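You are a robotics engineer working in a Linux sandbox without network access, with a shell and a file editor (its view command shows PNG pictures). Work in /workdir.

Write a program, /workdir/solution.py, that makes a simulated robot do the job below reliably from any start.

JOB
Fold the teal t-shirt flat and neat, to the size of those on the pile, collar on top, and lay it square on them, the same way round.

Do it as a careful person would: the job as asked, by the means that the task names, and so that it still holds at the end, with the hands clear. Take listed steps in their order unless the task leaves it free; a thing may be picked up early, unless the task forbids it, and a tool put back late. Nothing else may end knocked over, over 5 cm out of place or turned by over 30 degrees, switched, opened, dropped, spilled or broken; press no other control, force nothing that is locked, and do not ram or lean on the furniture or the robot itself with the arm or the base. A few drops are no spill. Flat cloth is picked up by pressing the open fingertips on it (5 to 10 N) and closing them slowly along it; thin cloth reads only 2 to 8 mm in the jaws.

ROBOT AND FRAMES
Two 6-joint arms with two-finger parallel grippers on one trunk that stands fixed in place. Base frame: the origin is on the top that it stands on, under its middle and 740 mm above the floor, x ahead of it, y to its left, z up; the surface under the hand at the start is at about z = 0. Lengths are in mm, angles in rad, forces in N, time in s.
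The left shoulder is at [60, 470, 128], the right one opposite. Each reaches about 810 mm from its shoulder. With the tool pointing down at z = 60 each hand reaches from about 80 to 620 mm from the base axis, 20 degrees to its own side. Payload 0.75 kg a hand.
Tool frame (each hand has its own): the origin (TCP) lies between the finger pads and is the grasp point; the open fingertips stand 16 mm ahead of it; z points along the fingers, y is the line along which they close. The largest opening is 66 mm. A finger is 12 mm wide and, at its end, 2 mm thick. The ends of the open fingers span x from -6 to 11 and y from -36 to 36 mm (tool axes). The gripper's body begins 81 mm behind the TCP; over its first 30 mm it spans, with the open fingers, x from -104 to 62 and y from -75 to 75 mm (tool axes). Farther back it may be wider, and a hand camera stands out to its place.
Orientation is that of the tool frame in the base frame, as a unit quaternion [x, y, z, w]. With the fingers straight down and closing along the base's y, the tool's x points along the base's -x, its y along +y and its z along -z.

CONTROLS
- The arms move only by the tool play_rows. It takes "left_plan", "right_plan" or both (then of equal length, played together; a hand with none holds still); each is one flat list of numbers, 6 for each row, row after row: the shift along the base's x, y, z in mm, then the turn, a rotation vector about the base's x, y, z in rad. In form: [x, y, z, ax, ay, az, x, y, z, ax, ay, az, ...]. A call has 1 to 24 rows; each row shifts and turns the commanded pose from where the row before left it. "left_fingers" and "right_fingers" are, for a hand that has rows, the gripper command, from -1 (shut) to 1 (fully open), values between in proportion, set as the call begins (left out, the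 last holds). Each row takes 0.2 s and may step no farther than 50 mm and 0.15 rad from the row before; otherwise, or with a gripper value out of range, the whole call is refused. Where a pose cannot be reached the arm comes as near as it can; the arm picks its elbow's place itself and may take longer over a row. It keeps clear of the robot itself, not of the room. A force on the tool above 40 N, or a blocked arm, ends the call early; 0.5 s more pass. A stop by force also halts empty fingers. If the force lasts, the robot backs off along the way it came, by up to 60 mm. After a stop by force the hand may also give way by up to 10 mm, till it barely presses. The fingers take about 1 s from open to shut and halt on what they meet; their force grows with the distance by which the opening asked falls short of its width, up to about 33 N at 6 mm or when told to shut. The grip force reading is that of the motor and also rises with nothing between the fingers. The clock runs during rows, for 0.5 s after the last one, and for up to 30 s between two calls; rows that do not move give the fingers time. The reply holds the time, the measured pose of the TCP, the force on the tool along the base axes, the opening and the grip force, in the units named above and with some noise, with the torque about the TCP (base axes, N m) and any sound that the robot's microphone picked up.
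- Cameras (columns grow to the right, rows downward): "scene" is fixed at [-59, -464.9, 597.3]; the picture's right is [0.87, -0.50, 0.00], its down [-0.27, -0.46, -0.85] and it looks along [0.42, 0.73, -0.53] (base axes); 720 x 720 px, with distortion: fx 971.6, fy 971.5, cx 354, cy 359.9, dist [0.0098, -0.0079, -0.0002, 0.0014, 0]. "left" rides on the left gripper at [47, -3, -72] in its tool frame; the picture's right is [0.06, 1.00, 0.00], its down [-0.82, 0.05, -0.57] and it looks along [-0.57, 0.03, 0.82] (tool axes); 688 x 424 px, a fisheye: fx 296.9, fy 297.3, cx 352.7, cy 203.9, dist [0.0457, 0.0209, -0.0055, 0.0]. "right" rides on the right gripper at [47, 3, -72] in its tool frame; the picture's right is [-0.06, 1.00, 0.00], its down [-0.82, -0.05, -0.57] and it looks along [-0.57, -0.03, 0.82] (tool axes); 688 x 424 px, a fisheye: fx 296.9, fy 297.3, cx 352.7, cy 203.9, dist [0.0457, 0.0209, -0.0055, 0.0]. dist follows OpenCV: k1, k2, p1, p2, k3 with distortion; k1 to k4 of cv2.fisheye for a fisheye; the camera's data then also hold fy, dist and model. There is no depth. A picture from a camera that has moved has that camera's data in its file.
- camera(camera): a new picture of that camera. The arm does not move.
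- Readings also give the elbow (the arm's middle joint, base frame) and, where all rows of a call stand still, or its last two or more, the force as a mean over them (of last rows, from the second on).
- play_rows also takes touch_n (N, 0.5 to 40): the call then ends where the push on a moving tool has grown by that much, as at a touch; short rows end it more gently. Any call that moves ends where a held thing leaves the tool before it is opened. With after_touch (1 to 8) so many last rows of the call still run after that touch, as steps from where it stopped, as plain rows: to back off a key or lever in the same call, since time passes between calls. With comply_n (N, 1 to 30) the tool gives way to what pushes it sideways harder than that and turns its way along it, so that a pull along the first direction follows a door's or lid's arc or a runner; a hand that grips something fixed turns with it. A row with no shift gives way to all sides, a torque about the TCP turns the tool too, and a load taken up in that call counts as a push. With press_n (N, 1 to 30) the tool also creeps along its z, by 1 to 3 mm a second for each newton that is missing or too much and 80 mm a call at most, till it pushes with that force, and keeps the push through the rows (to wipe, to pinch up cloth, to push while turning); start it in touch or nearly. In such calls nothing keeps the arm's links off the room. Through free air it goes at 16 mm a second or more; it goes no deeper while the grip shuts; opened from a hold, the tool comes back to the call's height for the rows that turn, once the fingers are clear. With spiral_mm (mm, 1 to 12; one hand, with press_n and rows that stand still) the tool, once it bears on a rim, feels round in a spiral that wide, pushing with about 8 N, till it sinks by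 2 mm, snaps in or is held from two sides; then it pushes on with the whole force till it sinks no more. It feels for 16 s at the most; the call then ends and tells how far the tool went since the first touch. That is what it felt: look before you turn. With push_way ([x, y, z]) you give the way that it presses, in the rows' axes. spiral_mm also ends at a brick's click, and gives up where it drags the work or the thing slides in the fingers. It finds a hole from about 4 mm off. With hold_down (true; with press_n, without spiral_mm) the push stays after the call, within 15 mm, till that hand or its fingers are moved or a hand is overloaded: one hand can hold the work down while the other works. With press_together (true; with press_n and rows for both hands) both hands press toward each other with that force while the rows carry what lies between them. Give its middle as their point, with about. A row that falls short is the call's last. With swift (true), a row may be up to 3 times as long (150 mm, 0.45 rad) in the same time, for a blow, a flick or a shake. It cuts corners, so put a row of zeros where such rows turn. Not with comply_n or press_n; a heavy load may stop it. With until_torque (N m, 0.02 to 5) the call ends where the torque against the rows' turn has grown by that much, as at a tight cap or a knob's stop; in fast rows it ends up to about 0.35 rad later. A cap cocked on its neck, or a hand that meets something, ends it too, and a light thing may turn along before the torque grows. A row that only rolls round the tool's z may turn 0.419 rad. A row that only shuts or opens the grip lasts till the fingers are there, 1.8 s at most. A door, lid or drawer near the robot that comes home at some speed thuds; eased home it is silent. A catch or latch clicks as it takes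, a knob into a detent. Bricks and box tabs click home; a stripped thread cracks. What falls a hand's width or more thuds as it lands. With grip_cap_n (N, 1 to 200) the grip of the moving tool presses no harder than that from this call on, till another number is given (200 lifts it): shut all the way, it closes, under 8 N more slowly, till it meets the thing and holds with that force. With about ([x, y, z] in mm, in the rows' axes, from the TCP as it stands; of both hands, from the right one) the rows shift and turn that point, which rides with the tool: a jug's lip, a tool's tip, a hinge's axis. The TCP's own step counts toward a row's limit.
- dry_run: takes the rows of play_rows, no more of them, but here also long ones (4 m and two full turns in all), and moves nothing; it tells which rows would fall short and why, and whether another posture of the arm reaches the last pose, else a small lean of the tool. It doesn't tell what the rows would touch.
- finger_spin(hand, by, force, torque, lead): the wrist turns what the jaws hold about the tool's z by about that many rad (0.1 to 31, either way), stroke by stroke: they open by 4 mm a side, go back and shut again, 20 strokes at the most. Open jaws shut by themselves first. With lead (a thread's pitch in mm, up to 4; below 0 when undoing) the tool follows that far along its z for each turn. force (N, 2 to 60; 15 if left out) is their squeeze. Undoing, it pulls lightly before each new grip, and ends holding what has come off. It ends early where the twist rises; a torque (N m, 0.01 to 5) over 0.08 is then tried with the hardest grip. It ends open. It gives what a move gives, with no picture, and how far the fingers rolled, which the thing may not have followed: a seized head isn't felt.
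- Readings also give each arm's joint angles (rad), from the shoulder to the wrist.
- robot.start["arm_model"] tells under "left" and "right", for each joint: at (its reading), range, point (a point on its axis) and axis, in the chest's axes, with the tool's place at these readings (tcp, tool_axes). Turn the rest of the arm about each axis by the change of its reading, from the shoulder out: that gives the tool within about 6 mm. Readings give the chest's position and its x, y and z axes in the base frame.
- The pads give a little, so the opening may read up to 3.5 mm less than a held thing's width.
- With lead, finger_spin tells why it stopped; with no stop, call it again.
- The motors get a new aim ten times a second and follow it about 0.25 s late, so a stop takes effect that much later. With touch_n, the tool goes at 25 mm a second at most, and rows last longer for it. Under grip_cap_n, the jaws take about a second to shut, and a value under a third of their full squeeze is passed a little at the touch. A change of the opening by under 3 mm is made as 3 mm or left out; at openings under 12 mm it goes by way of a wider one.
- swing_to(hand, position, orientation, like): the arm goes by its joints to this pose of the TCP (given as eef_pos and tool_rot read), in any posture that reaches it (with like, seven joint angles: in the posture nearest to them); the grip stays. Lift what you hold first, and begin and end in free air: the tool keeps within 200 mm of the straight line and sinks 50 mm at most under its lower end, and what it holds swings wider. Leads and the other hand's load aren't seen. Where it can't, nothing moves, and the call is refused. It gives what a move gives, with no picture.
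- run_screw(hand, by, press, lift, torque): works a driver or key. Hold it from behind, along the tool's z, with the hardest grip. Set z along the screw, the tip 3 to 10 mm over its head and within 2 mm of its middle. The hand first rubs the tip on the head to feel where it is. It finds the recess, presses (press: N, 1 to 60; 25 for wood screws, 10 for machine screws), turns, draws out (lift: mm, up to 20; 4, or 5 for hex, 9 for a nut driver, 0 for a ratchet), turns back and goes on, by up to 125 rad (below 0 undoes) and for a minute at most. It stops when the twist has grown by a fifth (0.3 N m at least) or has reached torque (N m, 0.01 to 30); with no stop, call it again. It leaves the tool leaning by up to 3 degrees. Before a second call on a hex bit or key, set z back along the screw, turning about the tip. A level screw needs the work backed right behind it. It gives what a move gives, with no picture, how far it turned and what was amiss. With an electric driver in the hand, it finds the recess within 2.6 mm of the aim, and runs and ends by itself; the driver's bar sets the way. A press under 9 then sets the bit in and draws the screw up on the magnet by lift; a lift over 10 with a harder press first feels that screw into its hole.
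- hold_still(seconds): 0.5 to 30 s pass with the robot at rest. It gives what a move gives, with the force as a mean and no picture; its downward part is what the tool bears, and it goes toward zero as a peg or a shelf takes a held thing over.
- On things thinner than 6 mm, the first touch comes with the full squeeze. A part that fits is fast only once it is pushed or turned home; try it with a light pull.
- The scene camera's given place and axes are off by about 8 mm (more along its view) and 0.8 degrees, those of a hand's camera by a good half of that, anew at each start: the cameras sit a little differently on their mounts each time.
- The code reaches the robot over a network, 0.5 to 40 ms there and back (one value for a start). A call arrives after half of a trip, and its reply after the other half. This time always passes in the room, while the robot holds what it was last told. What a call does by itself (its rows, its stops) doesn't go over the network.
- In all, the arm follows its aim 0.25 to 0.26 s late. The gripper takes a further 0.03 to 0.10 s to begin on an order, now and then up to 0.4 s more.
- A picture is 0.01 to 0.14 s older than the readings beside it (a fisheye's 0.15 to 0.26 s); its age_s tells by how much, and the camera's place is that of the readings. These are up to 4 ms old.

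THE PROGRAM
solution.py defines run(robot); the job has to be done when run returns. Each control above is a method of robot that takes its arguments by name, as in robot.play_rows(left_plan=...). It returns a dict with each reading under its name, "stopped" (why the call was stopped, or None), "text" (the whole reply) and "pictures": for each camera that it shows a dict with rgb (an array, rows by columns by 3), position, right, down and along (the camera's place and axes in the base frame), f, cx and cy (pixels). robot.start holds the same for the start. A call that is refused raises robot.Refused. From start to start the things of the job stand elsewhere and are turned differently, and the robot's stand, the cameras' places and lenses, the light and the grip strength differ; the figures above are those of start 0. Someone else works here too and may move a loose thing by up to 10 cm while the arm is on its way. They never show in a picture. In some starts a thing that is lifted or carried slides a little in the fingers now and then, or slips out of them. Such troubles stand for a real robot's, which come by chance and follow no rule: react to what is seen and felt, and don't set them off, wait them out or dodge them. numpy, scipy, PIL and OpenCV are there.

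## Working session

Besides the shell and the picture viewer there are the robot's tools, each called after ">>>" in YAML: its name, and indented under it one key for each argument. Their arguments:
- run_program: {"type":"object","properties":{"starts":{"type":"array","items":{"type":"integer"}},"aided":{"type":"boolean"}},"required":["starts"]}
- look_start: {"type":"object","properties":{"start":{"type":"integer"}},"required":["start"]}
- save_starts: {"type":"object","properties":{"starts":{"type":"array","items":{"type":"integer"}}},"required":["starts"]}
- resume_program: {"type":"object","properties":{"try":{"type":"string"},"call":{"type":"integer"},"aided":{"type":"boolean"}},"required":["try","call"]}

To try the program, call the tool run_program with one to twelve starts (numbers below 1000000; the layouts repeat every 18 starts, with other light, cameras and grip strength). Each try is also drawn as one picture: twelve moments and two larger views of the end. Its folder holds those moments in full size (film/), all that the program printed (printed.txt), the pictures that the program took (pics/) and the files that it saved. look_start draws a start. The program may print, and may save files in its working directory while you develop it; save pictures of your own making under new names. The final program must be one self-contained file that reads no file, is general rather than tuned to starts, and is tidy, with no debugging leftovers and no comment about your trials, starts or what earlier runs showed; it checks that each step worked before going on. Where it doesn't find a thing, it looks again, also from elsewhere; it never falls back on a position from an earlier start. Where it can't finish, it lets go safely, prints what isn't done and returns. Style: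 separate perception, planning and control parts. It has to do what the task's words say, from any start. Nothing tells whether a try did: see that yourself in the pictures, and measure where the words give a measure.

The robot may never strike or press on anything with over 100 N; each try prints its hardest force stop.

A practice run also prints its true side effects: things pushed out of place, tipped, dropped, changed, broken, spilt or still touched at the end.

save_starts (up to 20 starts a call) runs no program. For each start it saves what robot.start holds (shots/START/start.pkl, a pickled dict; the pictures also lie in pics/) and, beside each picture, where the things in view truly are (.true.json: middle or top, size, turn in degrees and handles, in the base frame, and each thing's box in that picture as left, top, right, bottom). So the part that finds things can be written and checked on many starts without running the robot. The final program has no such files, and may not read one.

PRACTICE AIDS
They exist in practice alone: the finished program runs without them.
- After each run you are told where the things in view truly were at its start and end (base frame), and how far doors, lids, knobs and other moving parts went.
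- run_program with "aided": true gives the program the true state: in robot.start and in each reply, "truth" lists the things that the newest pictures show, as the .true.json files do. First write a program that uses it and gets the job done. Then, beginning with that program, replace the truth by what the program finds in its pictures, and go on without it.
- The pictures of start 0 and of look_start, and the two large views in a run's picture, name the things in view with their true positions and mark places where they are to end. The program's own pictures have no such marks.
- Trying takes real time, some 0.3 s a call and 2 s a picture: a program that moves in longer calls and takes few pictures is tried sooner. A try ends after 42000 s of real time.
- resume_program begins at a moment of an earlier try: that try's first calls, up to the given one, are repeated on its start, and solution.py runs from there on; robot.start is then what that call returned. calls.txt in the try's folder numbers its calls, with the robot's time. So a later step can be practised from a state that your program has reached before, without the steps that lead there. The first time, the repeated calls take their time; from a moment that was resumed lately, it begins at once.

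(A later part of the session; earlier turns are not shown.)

```bash
cd /workdir/dev; cat src/20_maps.py
```

```text
# ---------------------------------------------------------------- perception: the table from above

LOOK_CELL = 2.0  # of the picture that is kept of the pile's print
WHOLE_PRINT = 0.7  # the least match of a print that lies open


@dataclass
class Chart:
    """A grid over the table; its rows run back from the frame's origin, its columns to the right."""
    frame: Frame
    shape: tuple
    cell: float

    @classmethod
    def around(cls, frame, length, width, cell):
        shape = int(length / cell) | 1, int(width / cell) | 1
        return cls(Frame(frame.point(shape[0] // 2 * cell, shape[1] // 2 * cell), frame.angle), shape, cell)

    def place(self, index):
        return self.frame.point(-self.cell * index[..., 0], -self.cell * index[..., 1])

    def points(self, height=None):
        flat = self.place(np.moveaxis(np.indices(self.shape), 0, -1))
        return flat if height is None else np.dstack([flat, np.full(self.shape, height)])

    def sample(self, image, points):
        index = (-self.frame.local(points) / self.cell).astype(np.float32)
        values = ndimage.map_coordinates(image.astype(np.float32), np.moveaxis(index, -1, 0).reshape(2, -1), order=1)
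        return values.reshape(index.shape[:-1])

    def disc(self, radius):
        size = int(2 * radius / self.cell) | 1
        return cv2.getStructuringElement(cv2.MORPH_ELLIPSE, (size, size))


TABLE_CHART = Chart.around(Frame(np.array([310.0, 40.0]), 0.0), 760, 1000, 2.0)


@dataclass
class Map:
    """A chart filled from pictures: their colours, how teal they are, and where anything was seen."""
    chart: Chart
    rgb: np.ndarray
    teal: np.ndarray
    known: np.ndarray

    @property
    def plain(self):
        """Cloth without print."""
        return self.known & (cv2.GaussianBlur(self.teal, (0, 0), 0.7) > CLOTH)

    @property
    def cloth(self):
        """Cloth, with the print on it."""
        return ndimage.binary_fill_holes(cv2.morphologyEx(self.plain.astype(np.uint8), cv2.MORPH_OPEN, self.chart.disc(1.5)))

    @property
    def ink(self):
        return self.cloth & self.known & (self.teal < CLOTH)


def hide_pile(view, room):
    """The view's clear pixels without those that the pile covers."""
    pile, clear = room.pile, view.clear.copy()
    a, b = pile.length / 2 + 14, pile.width / 2 + 14
    steps = np.linspace(-1, 1, 7)
    rim = np.concatenate([pile.frame.point(a * steps, s * b) for s in (-1, 1)] +
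                         [pile.frame.point(s * a, b * steps) for s in (-1, 1)])
    box = np.concatenate([np.c_[rim, np.full(len(rim), z)] for z in (room.table, pile.top)])
    box = box[unit(box - view.position) @ view.axes[2] > 0.25]
    if len(box) > 2:
        cv2.fillConvexPoly(clear, cv2.convexHull(view.pixels(box).astype(np.int32)), 0)
    return clear


def draw_map(views, mounts, chart, height, room=None):
    """Each cell is taken from the view that sees it most steeply; with room, the pile and the wall are left out."""
    points = chart.points(height)
    rgb, teal, best = np.zeros(chart.shape + (3,), np.uint8), np.zeros(chart.shape, np.float32), np.zeros(chart.shape)
    for view in views:
        clear = hide_pile(view, room) if room else view.clear
        steep = unit(view.position - points)[..., 2] * (view.sample(clear * 255, points) > 250)
        take = steep > best
        best[take] = steep[take]
        rgb[take] = view.sample(view.rgb, points)[take]
        teal[take] = tealness(rgb[take]) - mounts[view.hand].tint
    known = best > 0.3
    if room:
        known &= room.wall.local(points)[..., 0] < 5
    return Map(chart, rgb, teal * known, known)


def blob(mask, seed=None):
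    """The connected part of mask that is largest, or that holds most of seed."""
    labels, count = ndimage.label(mask)
    sizes = np.bincount(labels[mask if seed is None else mask & seed], minlength=count + 1)
    if not sizes.any():
        raise Trouble('no cloth in view')
    return labels == sizes.argmax()


def find_wall(table_map):
    """The foot of the partition: the straight line beyond which the table's colour turns darker and bluer."""
    rgb = cv2.GaussianBlur(table_map.rgb.astype(np.float32), (0, 0), 1) + 10
    blue = np.log(rgb[..., 2]) - 2 * np.log(rgb[..., 0])
    usable = cv2.erode((table_map.known & (table_map.teal < 0.25)).astype(np.uint8), table_map.chart.disc(6))
    ahead, along = np.meshgrid(np.arange(460.0, 720, 2), np.arange(-400.0, 450, 5), indexing='ij')
    best = (0.0, None)
    for angle in np.arange(-20, 20.1, 0.5):
        points = Frame(np.zeros(2), angle).point(ahead, along)
        value, valid = table_map.chart.sample(blue, points), table_map.chart.sample(usable, points) > 0.99
        step = (np.clip(value[5:] - value[:-5], -0.4, 0.4) * (valid[5:] & valid[:-5])).sum(1)
        if step.max() > best[0]:
            best = step.max(), Frame(towards(angle) * (ahead[step.argmax(), 0] + 5), angle)
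    return best[1] if best[0] > 4 else None


def spread_of(mask, chart, frame):
    """Back, front, right and left edge of mask in frame; a side is where most of its length lies."""
    a, b = frame.local(chart.place(np.argwhere(mask))).T
    back, front = np.percentile(a, [0.3, 99.7])
    middle = (a > back + 0.2 * (front - back)) & (a < front - 0.2 * (front - back))
    right, left = np.percentile(b[middle], [1, 99]) + np.array([-0.01, 0.01]) * np.ptp(b[middle])
    return back, front, right, left


def mirror_axis(mask, chart, angles):
    """The frame about whose axis mask is most nearly symmetric, and the part of it that is."""
    points = chart.place(np.argwhere(mask))[::3]

    def mirrored(angle):
        frame = Frame(points.mean(0), angle)
        a, b = frame.local(points).T
        return frame, chart.sample(mask, frame.point(a, -b)).mean()

    return max(map(mirrored, angles), key=lambda m: m[1])


def find_print_spot(table_map):
    """Where most ink lies together, and how much of it, in square mm."""
    cell = table_map.chart.cell
    ink = cv2.boxFilter(table_map.ink.astype(np.float32), -1, (int(130 / cell),) * 2, normalize=False)
    ink = cv2.GaussianBlur(ink, (0, 0), 15 / cell)
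    return table_map.chart.place(np.array(np.unravel_index(ink.argmax(), ink.shape))), ink.max() * cell ** 2


def find_folded(top_map, top):
    """The folded shirt whose print shows whole; the print lies off its middle, away from the collar."""
    chart = top_map.chart
    spot, amount = find_print_spot(top_map)
    if amount < 1800:
        raise Trouble('no folded shirt in view')
    ink = top_map.ink & (np.linalg.norm(chart.points() - spot, axis=-1) < 95)
    cloth = top_map.cloth.astype(np.uint8)
    core = blob(cv2.morphologyEx(cloth, cv2.MORPH_OPEN, chart.disc(45)) > 0, ink)
    shirt = blob((cv2.dilate(core.astype(np.uint8), chart.disc(26)) & cloth) > 0, ink)
    rough = heading(chart.place(np.argwhere(shirt)).mean(0) - chart.place(np.argwhere(ink)).mean(0))
    frame, _ = mirror_axis(shirt, chart, rough + np.arange(-20, 20.1, 0.5))
    back, front, right, left = spread_of(shirt, chart, frame)
    frame = Frame(frame.point((back + front) / 2, (right + left) / 2), frame.angle)
    look = chart.sample(ink, Chart.around(frame, front - back, left - right, LOOK_CELL).points())
    return Pile(frame, front - back, left - right, top, look)


def find_pile(views, mounts, features):
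    """The pile, roughly; its height is that of the features on its print."""
    spot = find_print_spot(draw_map(views, mounts, TABLE_CHART, 50))[0]
    heights = features[np.linalg.norm(features[:, :2] - spot, axis=1) < 70, 2]
    if len(heights) < 5:
        raise Trouble('the height of the pile does not show')
    top = float(np.median(heights))
    return find_folded(draw_map(views, mounts, Chart.around(Frame(spot, 0), 400, 400, 1.5), top), top)


def find_chest(table_map, pile):
    """Where the face of the pile's top shirt lies on this shirt, by their prints; None if its print is not open."""
    spot, amount = find_print_spot(table_map)
    if amount < 500:
        return None
    ink = cv2.GaussianBlur(table_map.ink.astype(np.float32), (0, 0), 2 / table_map.chart.cell)
    model = cv2.GaussianBlur(pile.look, (0, 0), 2 / LOOK_CELL)

    def match(angle):
        chart = Chart.around(Frame(spot, angle), pile.length + 200, pile.width + 140, LOOK_CELL)
        scores = cv2.matchTemplate(table_map.chart.sample(ink, chart.points()), model, cv2.TM_CCORR)
        index = np.array(np.unravel_index(scores.argmax(), scores.shape)) + np.array(model.shape) // 2
        return scores.max() / (model ** 2).sum(), Frame(chart.place(index), wrap(angle))

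    rough = max(map(match, np.arange(0, 360, 6.0)), key=lambda m: m[0])[1].angle
    score, frame = max(map(match, rough + np.arange(-5, 5.1, 1)), key=lambda m: m[0])
    return frame if score > WHOLE_PRINT else None


@dataclass
class Shirt:
    """The loose shirt as it lies."""
    map: Map
    mask: np.ndarray

    @classmethod
    def on(cls, table_map):
        mask = blob(table_map.cloth)
        if mask.sum() * table_map.chart.cell ** 2 < 8000:
            raise Trouble('the shirt is not in view')
        return cls(table_map, mask)

    @property
    def points(self):
        return self.map.chart.place(np.argwhere(self.mask))

    @property
    def area(self):
        return self.mask.sum() * self.map.chart.cell ** 2

    def extreme(self, direction, near=None, radius=np.inf):
        points = self.points
        if near is not None:
            points = points[np.linalg.norm(points - near, axis=1) < radius]
        if not len(points):
            raise Trouble('no cloth where a corner should be')
        reach = points @ direction
        return points[reach > reach.max() - 2].mean(0)

    def edge(self, near, outward, radius):
        """Where the line through near leaves the cloth in the direction outward."""
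        line = near + np.arange(-radius, radius, 0.5)[:, None] * outward
        inside = np.flatnonzero(self.map.chart.sample(self.mask, line) > 0.5)
        if not len(inside) or inside[-1] == len(line) - 1:
            raise Trouble('no edge where one should be')
        return line[inside[-1]]

    def lobe(self, corner, radius=30.0):
        points = self.points
        return points[np.linalg.norm(points - corner, axis=1) < radius].mean(0)

    def sides(self, frame, ahead):
        """How far it reaches to the left and to the right of frame's axis, so far ahead."""
        a, b = frame.local(self.points).T
        across = b[abs(a - ahead) < 8]
        return np.array([across.max(initial=0), -across.min(initial=0)])

    def rear_corners(self, frame):
        return [self.extreme(unit(side * frame.left - frame.ahead)) for side in (1, -1)]


def find_sleeve_ends(shirt):
    """In a heap the sleeves trail to either side of the chest, which the print marks; else its farthest ends serve."""
    chart, points = shirt.map.chart, shirt.points
    ink = cv2.morphologyEx(shirt.mask.astype(np.uint8), cv2.MORPH_CLOSE, chart.disc(5)) & (shirt.map.teal < CLOTH) > 0
    if ink.sum() * chart.cell ** 2 > 60 and shirt.area < 0.35 * SHIRT_AREA:
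        trail = heading(points.mean(0) - np.median(chart.place(np.argwhere(ink)), 0))
        angles = trail - 65, trail + 65
    else:
        longest = max(range(0, 180, 5), key=lambda angle: np.ptp(points @ towards(angle)))
        angles = longest, longest + 180
    return [shirt.lobe(shirt.extreme(towards(angle))) for angle in angles]


def find_hem_corners(shirt, chest):
    """The left and the right corner of the hem, if the body lies open; its wider end has the sleeves."""
    frame = chest
    if not chest:
        frame, symmetry = mirror_axis(shirt.mask, shirt.map.chart, np.arange(0, 180, 2.0))
        if symmetry < 0.85 or shirt.area < 0.5 * SHIRT_AREA:
            return None
        if sum(frame.local(shirt.extreme(side * frame.left))[0] for side in (1, -1)) < 0:
            frame = Frame(frame.origin, frame.angle - 180)
    corners = shirt.rear_corners(frame)
    return corners if 1.3 * HALF_BODY < distance(*corners) < 2.25 * HALF_BODY else None


def lies_full_length(shirt, chest):
    a, b = chest.local(shirt.points).T
    lanes = [a[abs(b - lane) < 6] for lane in (-65, 0, 65)]
    return all(len(lane) and np.ptp(lane) > BODY_LENGTH - 30 for lane in lanes)


def strip_error(shirt, chest, pile):
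    """How far the sides lie, at the most, from where those of the pile's shirts do."""
    stations = pile.length / 2 - np.arange(50, BODY_LENGTH - 20, 16)
    return max(abs(shirt.sides(chest, ahead) - pile.width / 2).max() for ahead in stations)


def stacking_error(top_map, chest, pile):
    """How far the shirt on the pile is off its corners, or any cloth beyond its edges."""
    half = np.array([pile.length, pile.width]) / 2
    corners = (half * [[1, 1], [1, -1], [-1, 1], [-1, -1]]).T
    off = abs(pile.frame.local(chest.point(*corners)) - corners.T).max()
    return max(off, (abs(pile.frame.local(Shirt.on(top_map).points)) - half).max())


def find_shift(before, now):
    """How far the cloth in the close map now lies from where the map before has it, and the part that still differs."""
    margin = 45
    chart = now.chart
    wide = Chart(Frame(chart.frame.point(margin, margin), chart.frame.angle),
                 tuple(n + 2 * int(margin / chart.cell) for n in chart.shape), chart.cell)
    was_known = before.chart.sample(before.known, wide.points())
    was = before.chart.sample(before.plain, wide.points()) * was_known
    cloth, bare = now.plain.astype(np.float32), (now.known & ~now.plain).astype(np.float32)
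    differ = cv2.matchTemplate(was, bare, cv2.TM_CCORR) + cv2.matchTemplate(was_known - was, cloth, cv2.TM_CCORR)
    differ /= np.maximum(cv2.matchTemplate(was_known, cloth + bare, cv2.TM_CCORR), 1)
    shifts = np.moveaxis(np.indices(differ.shape), 0, -1) * chart.cell - margin
    index = np.unravel_index((differ + 2e-5 * (shifts ** 2).sum(-1)).argmin(), differ.shape)
    return Frame(np.zeros(2), chart.frame.angle).point(*shifts[index]), float(differ[index])
```

```bash
cd /workdir/dev; cat src/30_planning.py src/35_handlings.py
```

```text
# ---------------------------------------------------------------- planning: arm postures

DOWN = Rot.from_quat([0, 1, 0, 0])
YAW_MIDDLE = {'left': -55.0, 'right': 55.0}  # the wrist rolls half a turn either way from about here
HAND_BALLS = np.array([  # x, y, z, radius in tool axes: fingers, body, both cameras, wrist
    [0, -22, -50, 20], [0, 22, -50, 20], [0, -48, -96, 30], [0, 48, -96, 30], [44, 0, -88, 22],
    [-55, 0, -105, 25], [-95, 0, -125, 38], [0, 0, -140, 38], [0, 0, -200, 44]], float)
ARM_BALLS = np.array([[0.2, 32], [0.4, 32], [0.6, 32], [0.8, 32], [1.0, 45]])  # part of the way to the elbow, radius
BALL_RADII = np.r_[HAND_BALLS[:, 3], ARM_BALLS[:, 1]]
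POLE = ((0.0, 60.0, 58.0), (60.0, 120.0, 40.0), (120.0, 900.0, 20.0))  # from z, to z, radius
WALL_HEIGHT = 340.0
LEAST_REACH = {'left': 130.0, 'right': 235.0}  # of the wrist; the right elbow has no room to lean back
SIDE_LIMIT = 550.0  # a wall may stand right beside an arm's plate
TILTS = np.array([t for t in itertools.product(np.arange(-80, 81, 8.0), repeat=2) if np.hypot(*t) <= 80])
TWISTS = np.array([0, -15, 15, -30, 30, -45, 45, -60, 60], float)
FORBIDDEN = 10000.0
HOVER = 65.0


def rotation(yaw, tilt):
    """The tool pointing down, turned by yaw, its fingers then leaned by the vector tilt."""
    yaw, tilt = np.radians(yaw), np.radians(tilt)
    zero = np.zeros_like(yaw)
    lean = Rot.from_rotvec(np.stack([tilt[..., 1], -tilt[..., 0], zero], -1))
    return lean * Rot.from_rotvec(np.stack([zero, zero, yaw], -1)) * DOWN


@dataclass
class Pose:
    """Where the fingertips are and how the tool is turned; at yaw 0 they close along y."""
    tip: np.ndarray
    yaw: float = 0.0
    tilt: np.ndarray = field(default_factory=lambda: np.zeros(2))

    @classmethod
    def of(cls, hand, tip, rot):
        z = rot.apply(UP)
        tilt = unit(z[:2]) * math.degrees(math.acos(np.clip(-z[2], -1, 1)))
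        yaw = heading((rot.inv() * rotation(0.0, tilt)).inv().apply([1, 0, 0]) * [1, -1, 1])
        return cls(tip, YAW_MIDDLE[hand] + wrap(yaw - YAW_MIDDLE[hand]), tilt)

    @property
    def rot(self):
        return rotation(self.yaw, self.tilt)

    def moved(self, shift):
        return replace(self, tip=self.tip + shift)

    def drawn_back(self, by):
        return self.moved(-by * self.rot.apply(UP))

    def blend(self, other, part):
        return Pose(*(a + (b - a) * part for a, b in
                      ((self.tip, other.tip), (self.yaw, other.yaw), (self.tilt, other.tilt))))


def postures(hand, tip, yaw, tilt):
    """For many tool turns at one tip place: the balls that bound the arm, and how far it is overstrained."""
    tool = rotation(yaw, tilt).as_matrix()
    x, y, z = np.moveaxis(tool, -1, 0)
    tcp = tip - TIP * z
    elbow, wrist, hinge = arm_links(hand, tcp, z)
    reach, upper, fore = wrist - SHOULDER[hand], unit(elbow - SHOULDER[hand]), unit(wrist - elbow)
    twist = np.arctan2(dot(hinge, z), dot(np.cross(hinge, fore), z))
    pitch = np.arccos(dot(fore, z))
    roll = np.degrees(np.arctan2(reach[:, 1], reach[:, 0])) - yaw
    roll = np.radians(roll + wrap(np.degrees(np.arctan2(dot(fore, y), -dot(fore, x))) - roll))
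    beyond = (pitch - 2.03, 0.35 - pitch, abs(twist) - 1.7, abs(roll) - 2.8,
              np.arccos(upper[:, 2]) - 1.4, np.arccos(dot(upper, fore)) - 2.45)  # rad
    strain = 100 * np.maximum(beyond, 0).sum(0) + np.maximum(np.linalg.norm(reach, axis=1) - 588, 0)
    strain += np.maximum(LEAST_REACH[hand] - np.linalg.norm(reach[:, :2], axis=1), 0)
    hand_balls = tcp[:, None] + np.einsum('nij,bj->nbi', tool, HAND_BALLS[:, :3])
    arm_balls = wrist[:, None] + ARM_BALLS[:, :1] * (elbow - wrist)[:, None]
    return np.concatenate([hand_balls, arm_balls], 1), strain


def room_clearance(room, balls):
    """The least gap between each set of balls and the table, the wall, the pole and the pile."""
    z = balls[..., 2] - room.table
    gaps = [z + 6, SIDE_LIMIT - abs(balls[..., 1]),
            np.maximum(-room.wall.local(balls)[..., 0], z - WALL_HEIGHT)]
    from_pole = np.hypot(np.maximum(balls[..., 0], 0), balls[..., 1])  # no arm gets round behind it
    gaps += [np.hypot(np.maximum(from_pole - radius, 0), np.maximum(z - top, 0)) for _, top, radius in POLE]
    if room.pile:
        pile = room.pile
        outside = np.maximum(abs(pile.frame.local(balls)) - [pile.length / 2, pile.width / 2], 0)
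        gaps.append(np.hypot(np.linalg.norm(outside, axis=-1), np.maximum(balls[..., 2] - pile.top, 0)))
    return (np.min(gaps, 0) - BALL_RADII).min(-1)


def crowding(gap):
    return FORBIDDEN * (gap < 8) + 20 * np.maximum(8 - gap, 0) + 0.6 * np.maximum(30 - gap, 0)


def best_poses(room, choices, back=0.0):
    """choices: hand -> (tip, yaws, tilts, costs). Gives the cheapest poses that keep clear, and their cost.

    With back, they must also keep clear when drawn back that far along the fingers.
    """
    rated = {}
    for hand, (tip, yaw, tilt, cost) in choices.items():
        balls, strain = postures(hand, tip, yaw, tilt)
        if back:
            drawn_back, more = postures(hand, tip - back * rotation(yaw, tilt).apply(UP), yaw, tilt)
            strain, cost = np.maximum(strain, more), cost + crowding(room_clearance(room, drawn_back))
        cost = cost + FORBIDDEN * (strain > 0) + 20 * strain + crowding(room_clearance(room, balls))
        order = np.argsort(cost)
        order = np.r_[order[:40], order[40:600:8]]
        rated[hand] = order, cost[order], balls[order]
    if len(rated) == 1:
        picks, total = [0], next(iter(rated.values()))[1][0]
    else:
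        (_, cost_a, balls_a), (_, cost_b, balls_b) = rated.values()
        apart = np.linalg.norm(balls_a[:, None, :, None] - balls_b[None, :, None], axis=-1)
        cost = cost_a[:, None] + cost_b + crowding((apart - BALL_RADII[:, None] - BALL_RADII).min((2, 3)))
        picks, total = np.unravel_index(cost.argmin(), cost.shape), cost.min()
    poses = {}
    for (hand, (tip, yaw, tilt, _)), pick in zip(choices.items(), picks):
        index = rated[hand][0][pick]
        poses[hand] = Pose(np.asarray(tip, float), float(yaw[index]), tilt[index])
    return poses, float(total)


def free_choices(wish, before, firm):
    """Any turn of the tool, priced by how far it is from the wish and from the pose before.

    firm is a further price on the lean that would turn held cloth within its own plane.
    """
    yaw = np.repeat(wish.yaw + TWISTS, len(TILTS))
    tilt = np.tile(TILTS + wish.tilt, (len(TWISTS), 1))
    cost = 0.8 * abs(yaw - wish.yaw) + np.linalg.norm(tilt - wish.tilt, axis=1)
    cost += firm * abs((tilt - wish.tilt) @ towards(wish.yaw))
    if before:
        cost += 0.01 * ((yaw - before.yaw) ** 2 + ((tilt - before.tilt) ** 2).sum(1))
    return wish.tip, yaw, tilt, cost


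def pinch_choices(tip, yaw, slack, wished_tilt):
    """Turns that keep both fingertips level: the tool may lean only about the line along which they close."""
    twist, lean = (g.ravel() for g in np.meshgrid(np.arange(-slack, slack + 1, 5.0), np.arange(-48, 49, 3.0)))
    turn = np.radians(yaw + twist)
    tilt = lean[:, None] * np.c_[np.cos(turn), np.sin(turn)]
    return tip, yaw + twist, tilt, 1.5 * abs(twist) + np.linalg.norm(tilt - wished_tilt, axis=1)


def plan_path(room, wishes, start=None, firm=0.0):
    """wishes: a list of hand -> Pose. Gives the nearest poses that can be had, and their cost."""
    path, total = [], 0.0
    for wish in wishes:
        before = path[-1] if path else start or {}
        poses, cost = best_poses(room, {h: free_choices(w, before.get(h), firm) for h, w in wish.items()})
        path.append(poses)
        total += cost
    return path, total


@dataclass
class Grasp:
    """A place on the cloth's outline and how to pinch it."""
    point: np.ndarray
    outward: np.ndarray
    closing: float  # the heading along which the fingers close
    opening: float
    inset: float = 5.0
    kind: str = 'corner'  # or 'edge', 'spot'
    slack: float = 15.0  # by which the closing heading may be missed
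    lean: float = 0.0  # wished for, with the fingers pointing inward
    height: float = 0.0  # over the table

    @property
    def centre(self):
        return self.point - self.inset * self.outward


@dataclass
class Way:
    """Where a hand carries what it holds: the place, how far that is turned, and the wished lean of the fingers."""
    tip: np.ndarray
    turn: float = 0.0
    tilt: np.ndarray = field(default_factory=lambda: np.zeros(2))


def plan_carry(room, grasps, legs, firm):
    """The pinch poses from which the legs (lists of hand -> Way) are carried out best, the legs' poses, the cost."""
    plans = []
    ways = [way for leg in legs for way in leg]
    for flips in itertools.product((-90, 90), repeat=len(grasps)):
        yaws = {h: YAW_MIDDLE[h] + wrap(g.closing + flip - YAW_MIDDLE[h]) for (h, g), flip in zip(grasps.items(), flips)}
        choices = {h: pinch_choices(np.r_[g.centre, room.table + g.height], yaws[h], g.slack, -g.lean * g.outward)
                   for h, g in grasps.items()}
        pinch, cost = best_poses(room, choices, HOVER)
        if cost > FORBIDDEN:
            continue
        wishes = [{h: Pose(w.tip, pinch[h].yaw + w.turn, w.tilt) for h, w in way.items()} for way in ways]
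        path, more = plan_path(room, wishes, pinch, firm)
        plans.append((3 * cost + more, pinch, path))
    if not plans:
        return None, None, np.inf
    cost, pinch, path = min(plans, key=lambda plan: plan[0])
    ends = np.cumsum([len(leg) for leg in legs])
    return pinch, [path[end - len(leg):end] for end, leg in zip(ends, legs)], cost


def spaced_like(poses, planned, got):
    """The poses with the hands as much farther apart, and as much out of level, as got is against planned."""
    if len(poses) == 1:
        return poses
    line, planned, got = (p['left'].tip - p['right'].tip for p in (poses, planned, got))
    half = (unit(line) * (np.linalg.norm(got) - np.linalg.norm(planned)) + UP * (got - planned)) / 2
    return {'left': poses['left'].moved(half), 'right': poses['right'].moved(-half)}


def plan_travel(room, start, goal):
    """A way for empty hands over the things on the table."""
    level = room.table + 130
    a, b = ({h: p.moved(UP * max(level - p.tip[2], 0)) for h, p in poses.items()} for poses in (start, goal))
    far = max(max(distance(a[h].tip, b[h].tip) / 110, abs(a[h].yaw - b[h].yaw) / 40) for h in goal)
    wishes = [{h: a[h].blend(b[h], part) for h in goal} for part in np.linspace(0, 1, 2 + int(far))]
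    return plan_path(room, wishes)[0] + [goal]


# ---------------------------------------------------------------- planning: how the shirt is handled

SIDES = {'left': 1, 'right': -1}
TABLE_MIDDLE = np.array([320.0, 90.0])
PLACES = np.array(list(itertools.product(np.arange(420.0, 561, 10), np.arange(-40.0, 261, 10))))


@dataclass
class Handling:
    """Pinches, the legs (ways, mm a row) along which they are carried, and where the fingers slip off to."""
    name: str
    grasps: dict
    layers: int  # of cloth that a pinch should take
    legs: list
    away: dict = field(default_factory=dict)
    firm: float = 0.0


@dataclass
class Plan:
    """A handling with the poses for its pinches and its legs."""
    handling: Handling
    pinch: dict
    paths: list
    cost: float


def choose_plan(room, handlings):
    """For the first handling that the arms can do, else the one they come nearest to; None if no pinch is in reach."""
    plans = []
    for handling in handlings:
        plans.append(Plan(handling, *plan_carry(room, handling.grasps, [ways for ways, _ in handling.legs], handling.firm)))
        if plans[-1].cost < FORBIDDEN:
            break
    return min((plan for plan in plans if plan.pinch), key=lambda plan: plan.cost, default=None)


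@dataclass
class Hold:
    """The line between the two pinches: the left hand is on its frame's left."""
    frame: Frame
    half: float
    floor: float
    leans: dict

    @classmethod
    def of(cls, grasps, room, stretch=0.0):
        left, right = (grasps[h].centre for h in HANDS)
        return cls(Frame.across(left, right), distance(left, right) / 2 + stretch, room.table, {h: g.lean for h, g in grasps.items()})

    def over(self, frame, ahead, height, lean=0.0):
        """The hands' ways with the line across frame, so far ahead of it and so high."""
        turn = wrap(frame.angle - self.frame.angle)
        return {h: Way(np.r_[frame.point(ahead, side * self.half), self.floor + height], turn,
                       lean * frame.ahead - side * self.leans[h] * frame.left) for h, side in SIDES.items()}

    def along(self, frame, stations):
        return [self.over(frame, *station) for station in stations]


def table_clearance(room, points):
    """How far places on the table lie from the wall, the pole's foot, the arms' plates and the pile."""
    pile = room.pile
    from_pile = abs(pile.frame.local(points)) - [pile.length / 2 + 10, pile.width / 2 + 10]
    from_plates = np.maximum(points[..., 0] - 170, 370 - abs(points[..., 1]))
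    return np.min([-room.wall.local(points)[..., 0], np.linalg.norm(points, axis=-1) - POLE[0][2], from_plates,
                   from_pile.max(-1), 450 - points[..., 1]], 0)


def choose_place(room, outline, visits, angles, wrists=()):
    """The frame in which cloth of this half outline lies clear and the visits (hand, a, b, height) are easiest.

    wrists are places (hand, a, b) over which a wrist must get for the next pinch.
    """
    outline = np.array(outline, float)
    outline = np.concatenate([np.linspace(p, q, 6) for p, q in zip(outline, outline[1:])])
    outline = np.concatenate([outline * [1, part] for part in np.linspace(-1, 1, 7)])
    options = []
    for angle in angles:
        turn = Frame(np.zeros(2), angle)
        cost = (np.maximum(30 - table_clearance(room, PLACES[:, None] + turn.point(*outline.T)).min(1), 0) / 6) ** 2
        for hand, a, b, height in visits:
            tip = PLACES + turn.point(a, b)
            out = np.linalg.norm(tip - SHOULDER[hand][:2], axis=1)
            beyond = np.hypot(out, height + WRIST + TIP - SHOULDER[hand][2]) - 560
            cost += (np.maximum(beyond, 0) / 80) ** 2 + (np.maximum(beyond - 225, 0) / 6) ** 2
            cost += (np.maximum(200 - out, 0) / 25) ** 2 + (np.maximum(135 - np.linalg.norm(tip, axis=1), 0) / 20) ** 2
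            cost += (np.maximum(room.wall.local(tip)[:, 0] + 70, 0) / 25) ** 2 * (height < WALL_HEIGHT)
        for hand, a, b in wrists:
            cost += (np.maximum(np.linalg.norm(PLACES + turn.point(a, b) - SHOULDER[hand][:2], axis=1) - 555, 0) / 8) ** 2
        options.append((cost.min(), Frame(PLACES[cost.argmin()], angle)))
    return min(options, key=lambda option: option[0])[1]


def both_hands(a, half, height):
    return [(hand, a, side * half, height) for hand, side in SIDES.items()]


def plan_sleeve_stretch(room, shirt):
    """Lifts the heap by its sleeve ends, draws them apart, and lays it down with the hem towards the robot."""
    middle = shirt.points.mean(0)
    ends = sorted(find_sleeve_ends(shirt), key=lambda end: -end[1])
    grasps = {h: Grasp(end, unit(end - middle), 100, 43, 0, 'spot', 30) for h, end in zip(HANDS, ends)}
    wide = replace(Hold.of(grasps, room), frame=Frame(middle, 0.0), half=HALF_SPAN - 15)
    place = choose_place(room, [(25, 0), (25, HALF_SPAN), (-60, HALF_SPAN), (-70, HALF_BODY + 20), (-300, HALF_BODY + 20), (-300, 0)],
                         both_hands(0, wide.half, 35) + both_hands(-270, wide.half, 370), [0])
    lift = [{h: Way(np.r_[g.centre, room.table + 190]) for h, g in grasps.items()},
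            replace(wide, half=170).over(place, -200, 370), wide.over(place, -270, 370)]
    lay = wide.along(place, [(-280, 300), (-220, 220), (-130, 130), (-40, 70), (0, 35)])
    yield Handling('stretch', grasps, 1, [(lift, 35), (lay, 30)])


def plan_hem_hang(room, corners):
    """Hangs the shirt from its hem's corners and lays it out flat with the collar away from the robot."""
    hem = Frame.across(*corners)
    outward = [unit(side * hem.left - hem.ahead) for side in SIDES.values()]
    grasps = {h: Grasp(corner, out, heading(out), 33, 5, 'corner', 10) for h, corner, out in zip(HANDS, corners, outward)}
    hold, length = Hold.of(grasps, room), BODY_LENGTH
    place = choose_place(room, [(0, 0), (-95, HALF_SPAN - 15), (-195, 200), (-170, HALF_BODY), (-length, HALF_BODY), (-length, 0)],
                         both_hands(10, hold.half, length) + both_hands(-length, hold.half, 10),
                         np.arange(-25, 1, 2.5), [('left', -170, -75), ('right', 130 - length, -75)])
    lift = hold.along(hold.frame, [(70, 150), (150, 320)]) + hold.along(place, [(-70, length + 35), (10, length + 15)])
    lay = hold.along(place, [(10, length + 5), (-45, length - 28), (-220, 215), (-330, 110, 15), (25 - length, 35, 30)])
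    yield Handling('flatten', grasps, 1, [(lift, 35), (lay, 28), (hold.along(place, [(10 - length, 10, 30)]), 15)],
                   {h: 12 * unit(side * place.left - place.ahead) for h, side in SIDES.items()})


FOLD = dict(half=87, inset=6, open=(42, 50), zig=27, press=7)


def plan_side_folds(room, shirt, chest, corners):
    """Hangs the shirt from its right fold line and lays it down in a zigzag, which tucks both sides under."""
    v = FOLD
    half, length = v['half'], BODY_LENGTH
    held = half - v['inset']
    hem = Frame(chest.point(room.pile.length / 2 - length), chest.angle)
    if corners and distance(*corners) > 1.65 * HALF_BODY:
        hem = Frame.across(*corners)
    ends = [shirt.edge(chest.point(room.pile.length / 2 - 20, -held), chest.ahead, 45),
            shirt.edge(hem.point(0, -held - 3), -hem.ahead, 45)]
    line = unit(ends[0] - ends[1])
    grasps = {h: Grasp(end, side * line, heading(line) + 90, opening, inset, 'edge')
              for (h, side), end, opening, inset in zip(SIDES.items(), ends, v['open'], (17, 10))}
    hold = Hold.of(grasps, room, 7)
    visits = [(hand, a, b, height) for hand, a in zip(HANDS, (-30, 10 - length))
              for b, height in ((-110, 360), (50, 170), (0, 100), (-half, 10))]
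    strip = choose_place(room, [(0, 0), (0, half + 10), (-length, half + 10), (-length, 0)],
                         visits + both_hands(-length / 2, half, 0), np.arange(-10, 6, 2.5))
    place = Frame(strip.point(-10 - length / 2), strip.angle - 90)
    z = v['zig']
    lift = hold.along(hold.frame, [(-40, 130), (-90, 260)]) + hold.along(place, [(z + 10, 362), (z + 70, 362)])
    legs = [(lift, 35), (hold.along(place, [(z + 62, 326)]), 18),
            (hold.along(place, [(z - 15, 251), (z - 95, 180)]), 25),
            (hold.along(place, [(-35, 145), (0, 97, -15), (held - 20, 40, -30)]), 22),
            (hold.along(place, [(held + 2, 16, -30)]), 15)]
    yield Handling('fold', grasps, 2, legs, {h: 10 * place.ahead for h in HANDS})


STACK = dict(lift=[(35, 90), (85, 175), (100, 260)], apart=74, open=66, fold=9, pleat=26, press=9, stretch=2, lean=dict(left=44, right=4))


def plan_stacking(room, shirt, chest):
    """Lifts the strip at its middle, so that the halves hang back to back, and lays it on the pile, collar first."""
    pile, v = room.pile, STACK
    front = pile.length / 2
    edges = [shirt.edge(chest.point(-front - v['fold'], side * pile.width / 2), side * chest.left, 45) for side in SIDES.values()]
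    inset = (distance(*edges) - v['apart']) / 2
    grasps = {h: Grasp(edge, side * chest.left, chest.angle, v['open'], inset, 'edge', 0, v['lean'][h])
              for (h, side), edge in zip(SIDES.items(), edges)}
    hold = Hold.of(grasps, room, v['stretch'])
    lift = hold.along(hold.frame, v['lift'])
    hold = replace(hold, floor=pile.top)
    hang = pile.length + v['fold'] - v['pleat']
    for drag in (25, 10, -5):
        start = front + drag
        legs = [(lift, 22), (hold.along(pile.frame, [(start + 8, hang + 42)]), 25),
                (hold.along(pile.frame, [(start, hang + 15)]), 12),
                (hold.along(pile.frame, [(start - 45, hang - 25)]), 18),
                (hold.along(pile.frame, [(0, front), (58 - front, 48)]), 20),
                (hold.along(pile.frame, [(v['pleat'] - front, 20)]), 12)]
        yield Handling('stack', grasps, 4, legs, {h: -10 * pile.frame.ahead for h in HANDS}, 1.0)


def plan_unstacking(room, chest):
    """Takes the shirt off the pile by its shoulders and lays it out on the table again."""
    pile, length = room.pile, BODY_LENGTH - 25
    top = pile.top + FOLDED_HEIGHT - room.table
    grasps = {h: Grasp(chest.point(pile.length / 2 - 32, side * 66), side * chest.left, chest.angle, 30, 0, 'spot', 30, lean, top)
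              for (h, side), lean in zip(SIDES.items(), (35, 0))}
    hold = Hold.of(grasps, room)
    place = choose_place(room, [(30, 0), (30, 110), (-length, HALF_BODY), (-length, 0)],
                         both_hands(0, hold.half, 10) + both_hands(-length, hold.half, length),
                         np.arange(-25, 1, 2.5), [('left', -140, -75), ('right', 130 - length, -75)])
    start, goal = hold.frame.point(-40), place.point(-220)
    lift = [hold.over(Frame(start + part * (goal - start), hold.frame.angle), 0, top + height)
            for part, height in ((0, 110), (0.15, 220), (0.5, length))]
    lift += hold.along(place, [(30 - length, top + length), (-length, length + 15)])
    lay = hold.along(place, [(45 - length, length - 35), (-200, 190), (-20, 35), (0, 12)])
    yield Handling('unstack', grasps, 1, [(lift, 30), (lay, 28)])


def plan_drag(room, shirt):
    """Draws a shirt that lies out of reach towards the middle, with one hand."""
    way = TABLE_MIDDLE - shirt.points.mean(0)
    spot = shirt.lobe(shirt.extreme(unit(way)))
    for hand in sorted(HANDS, key=lambda h: distance(spot, SHOULDER[h][:2])):
        ways = [{hand: Way(np.r_[spot + part * way, room.table + 30])} for part in (0.6, 1.2)]
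        yield Handling('drag', {hand: Grasp(spot, unit(way), 90, 40, 0, 'spot', 45)}, 1, [(ways, 25)])


def plan_next(room, shirt, tolerance):
    """The handling that brings the shirt on from how it lies; a strip is stacked if it is true within tolerance."""
    chest = find_chest(shirt.map, room.pile)
    corners = find_hem_corners(shirt, chest)
    steps = []
    if chest and lies_full_length(shirt, chest):
        if strip_error(shirt, chest, room.pile) < tolerance:
            steps.append(plan_stacking(room, shirt, chest))
        steps.append(plan_side_folds(room, shirt, chest, corners))
    if corners:
        steps.append(plan_hem_hang(room, corners))
    for handlings in steps + [plan_sleeve_stretch(room, shirt), plan_drag(room, shirt)]:
        plan = choose_plan(room, handlings)
        if plan:
            return plan
    raise Trouble('the shirt is out of reach')
```

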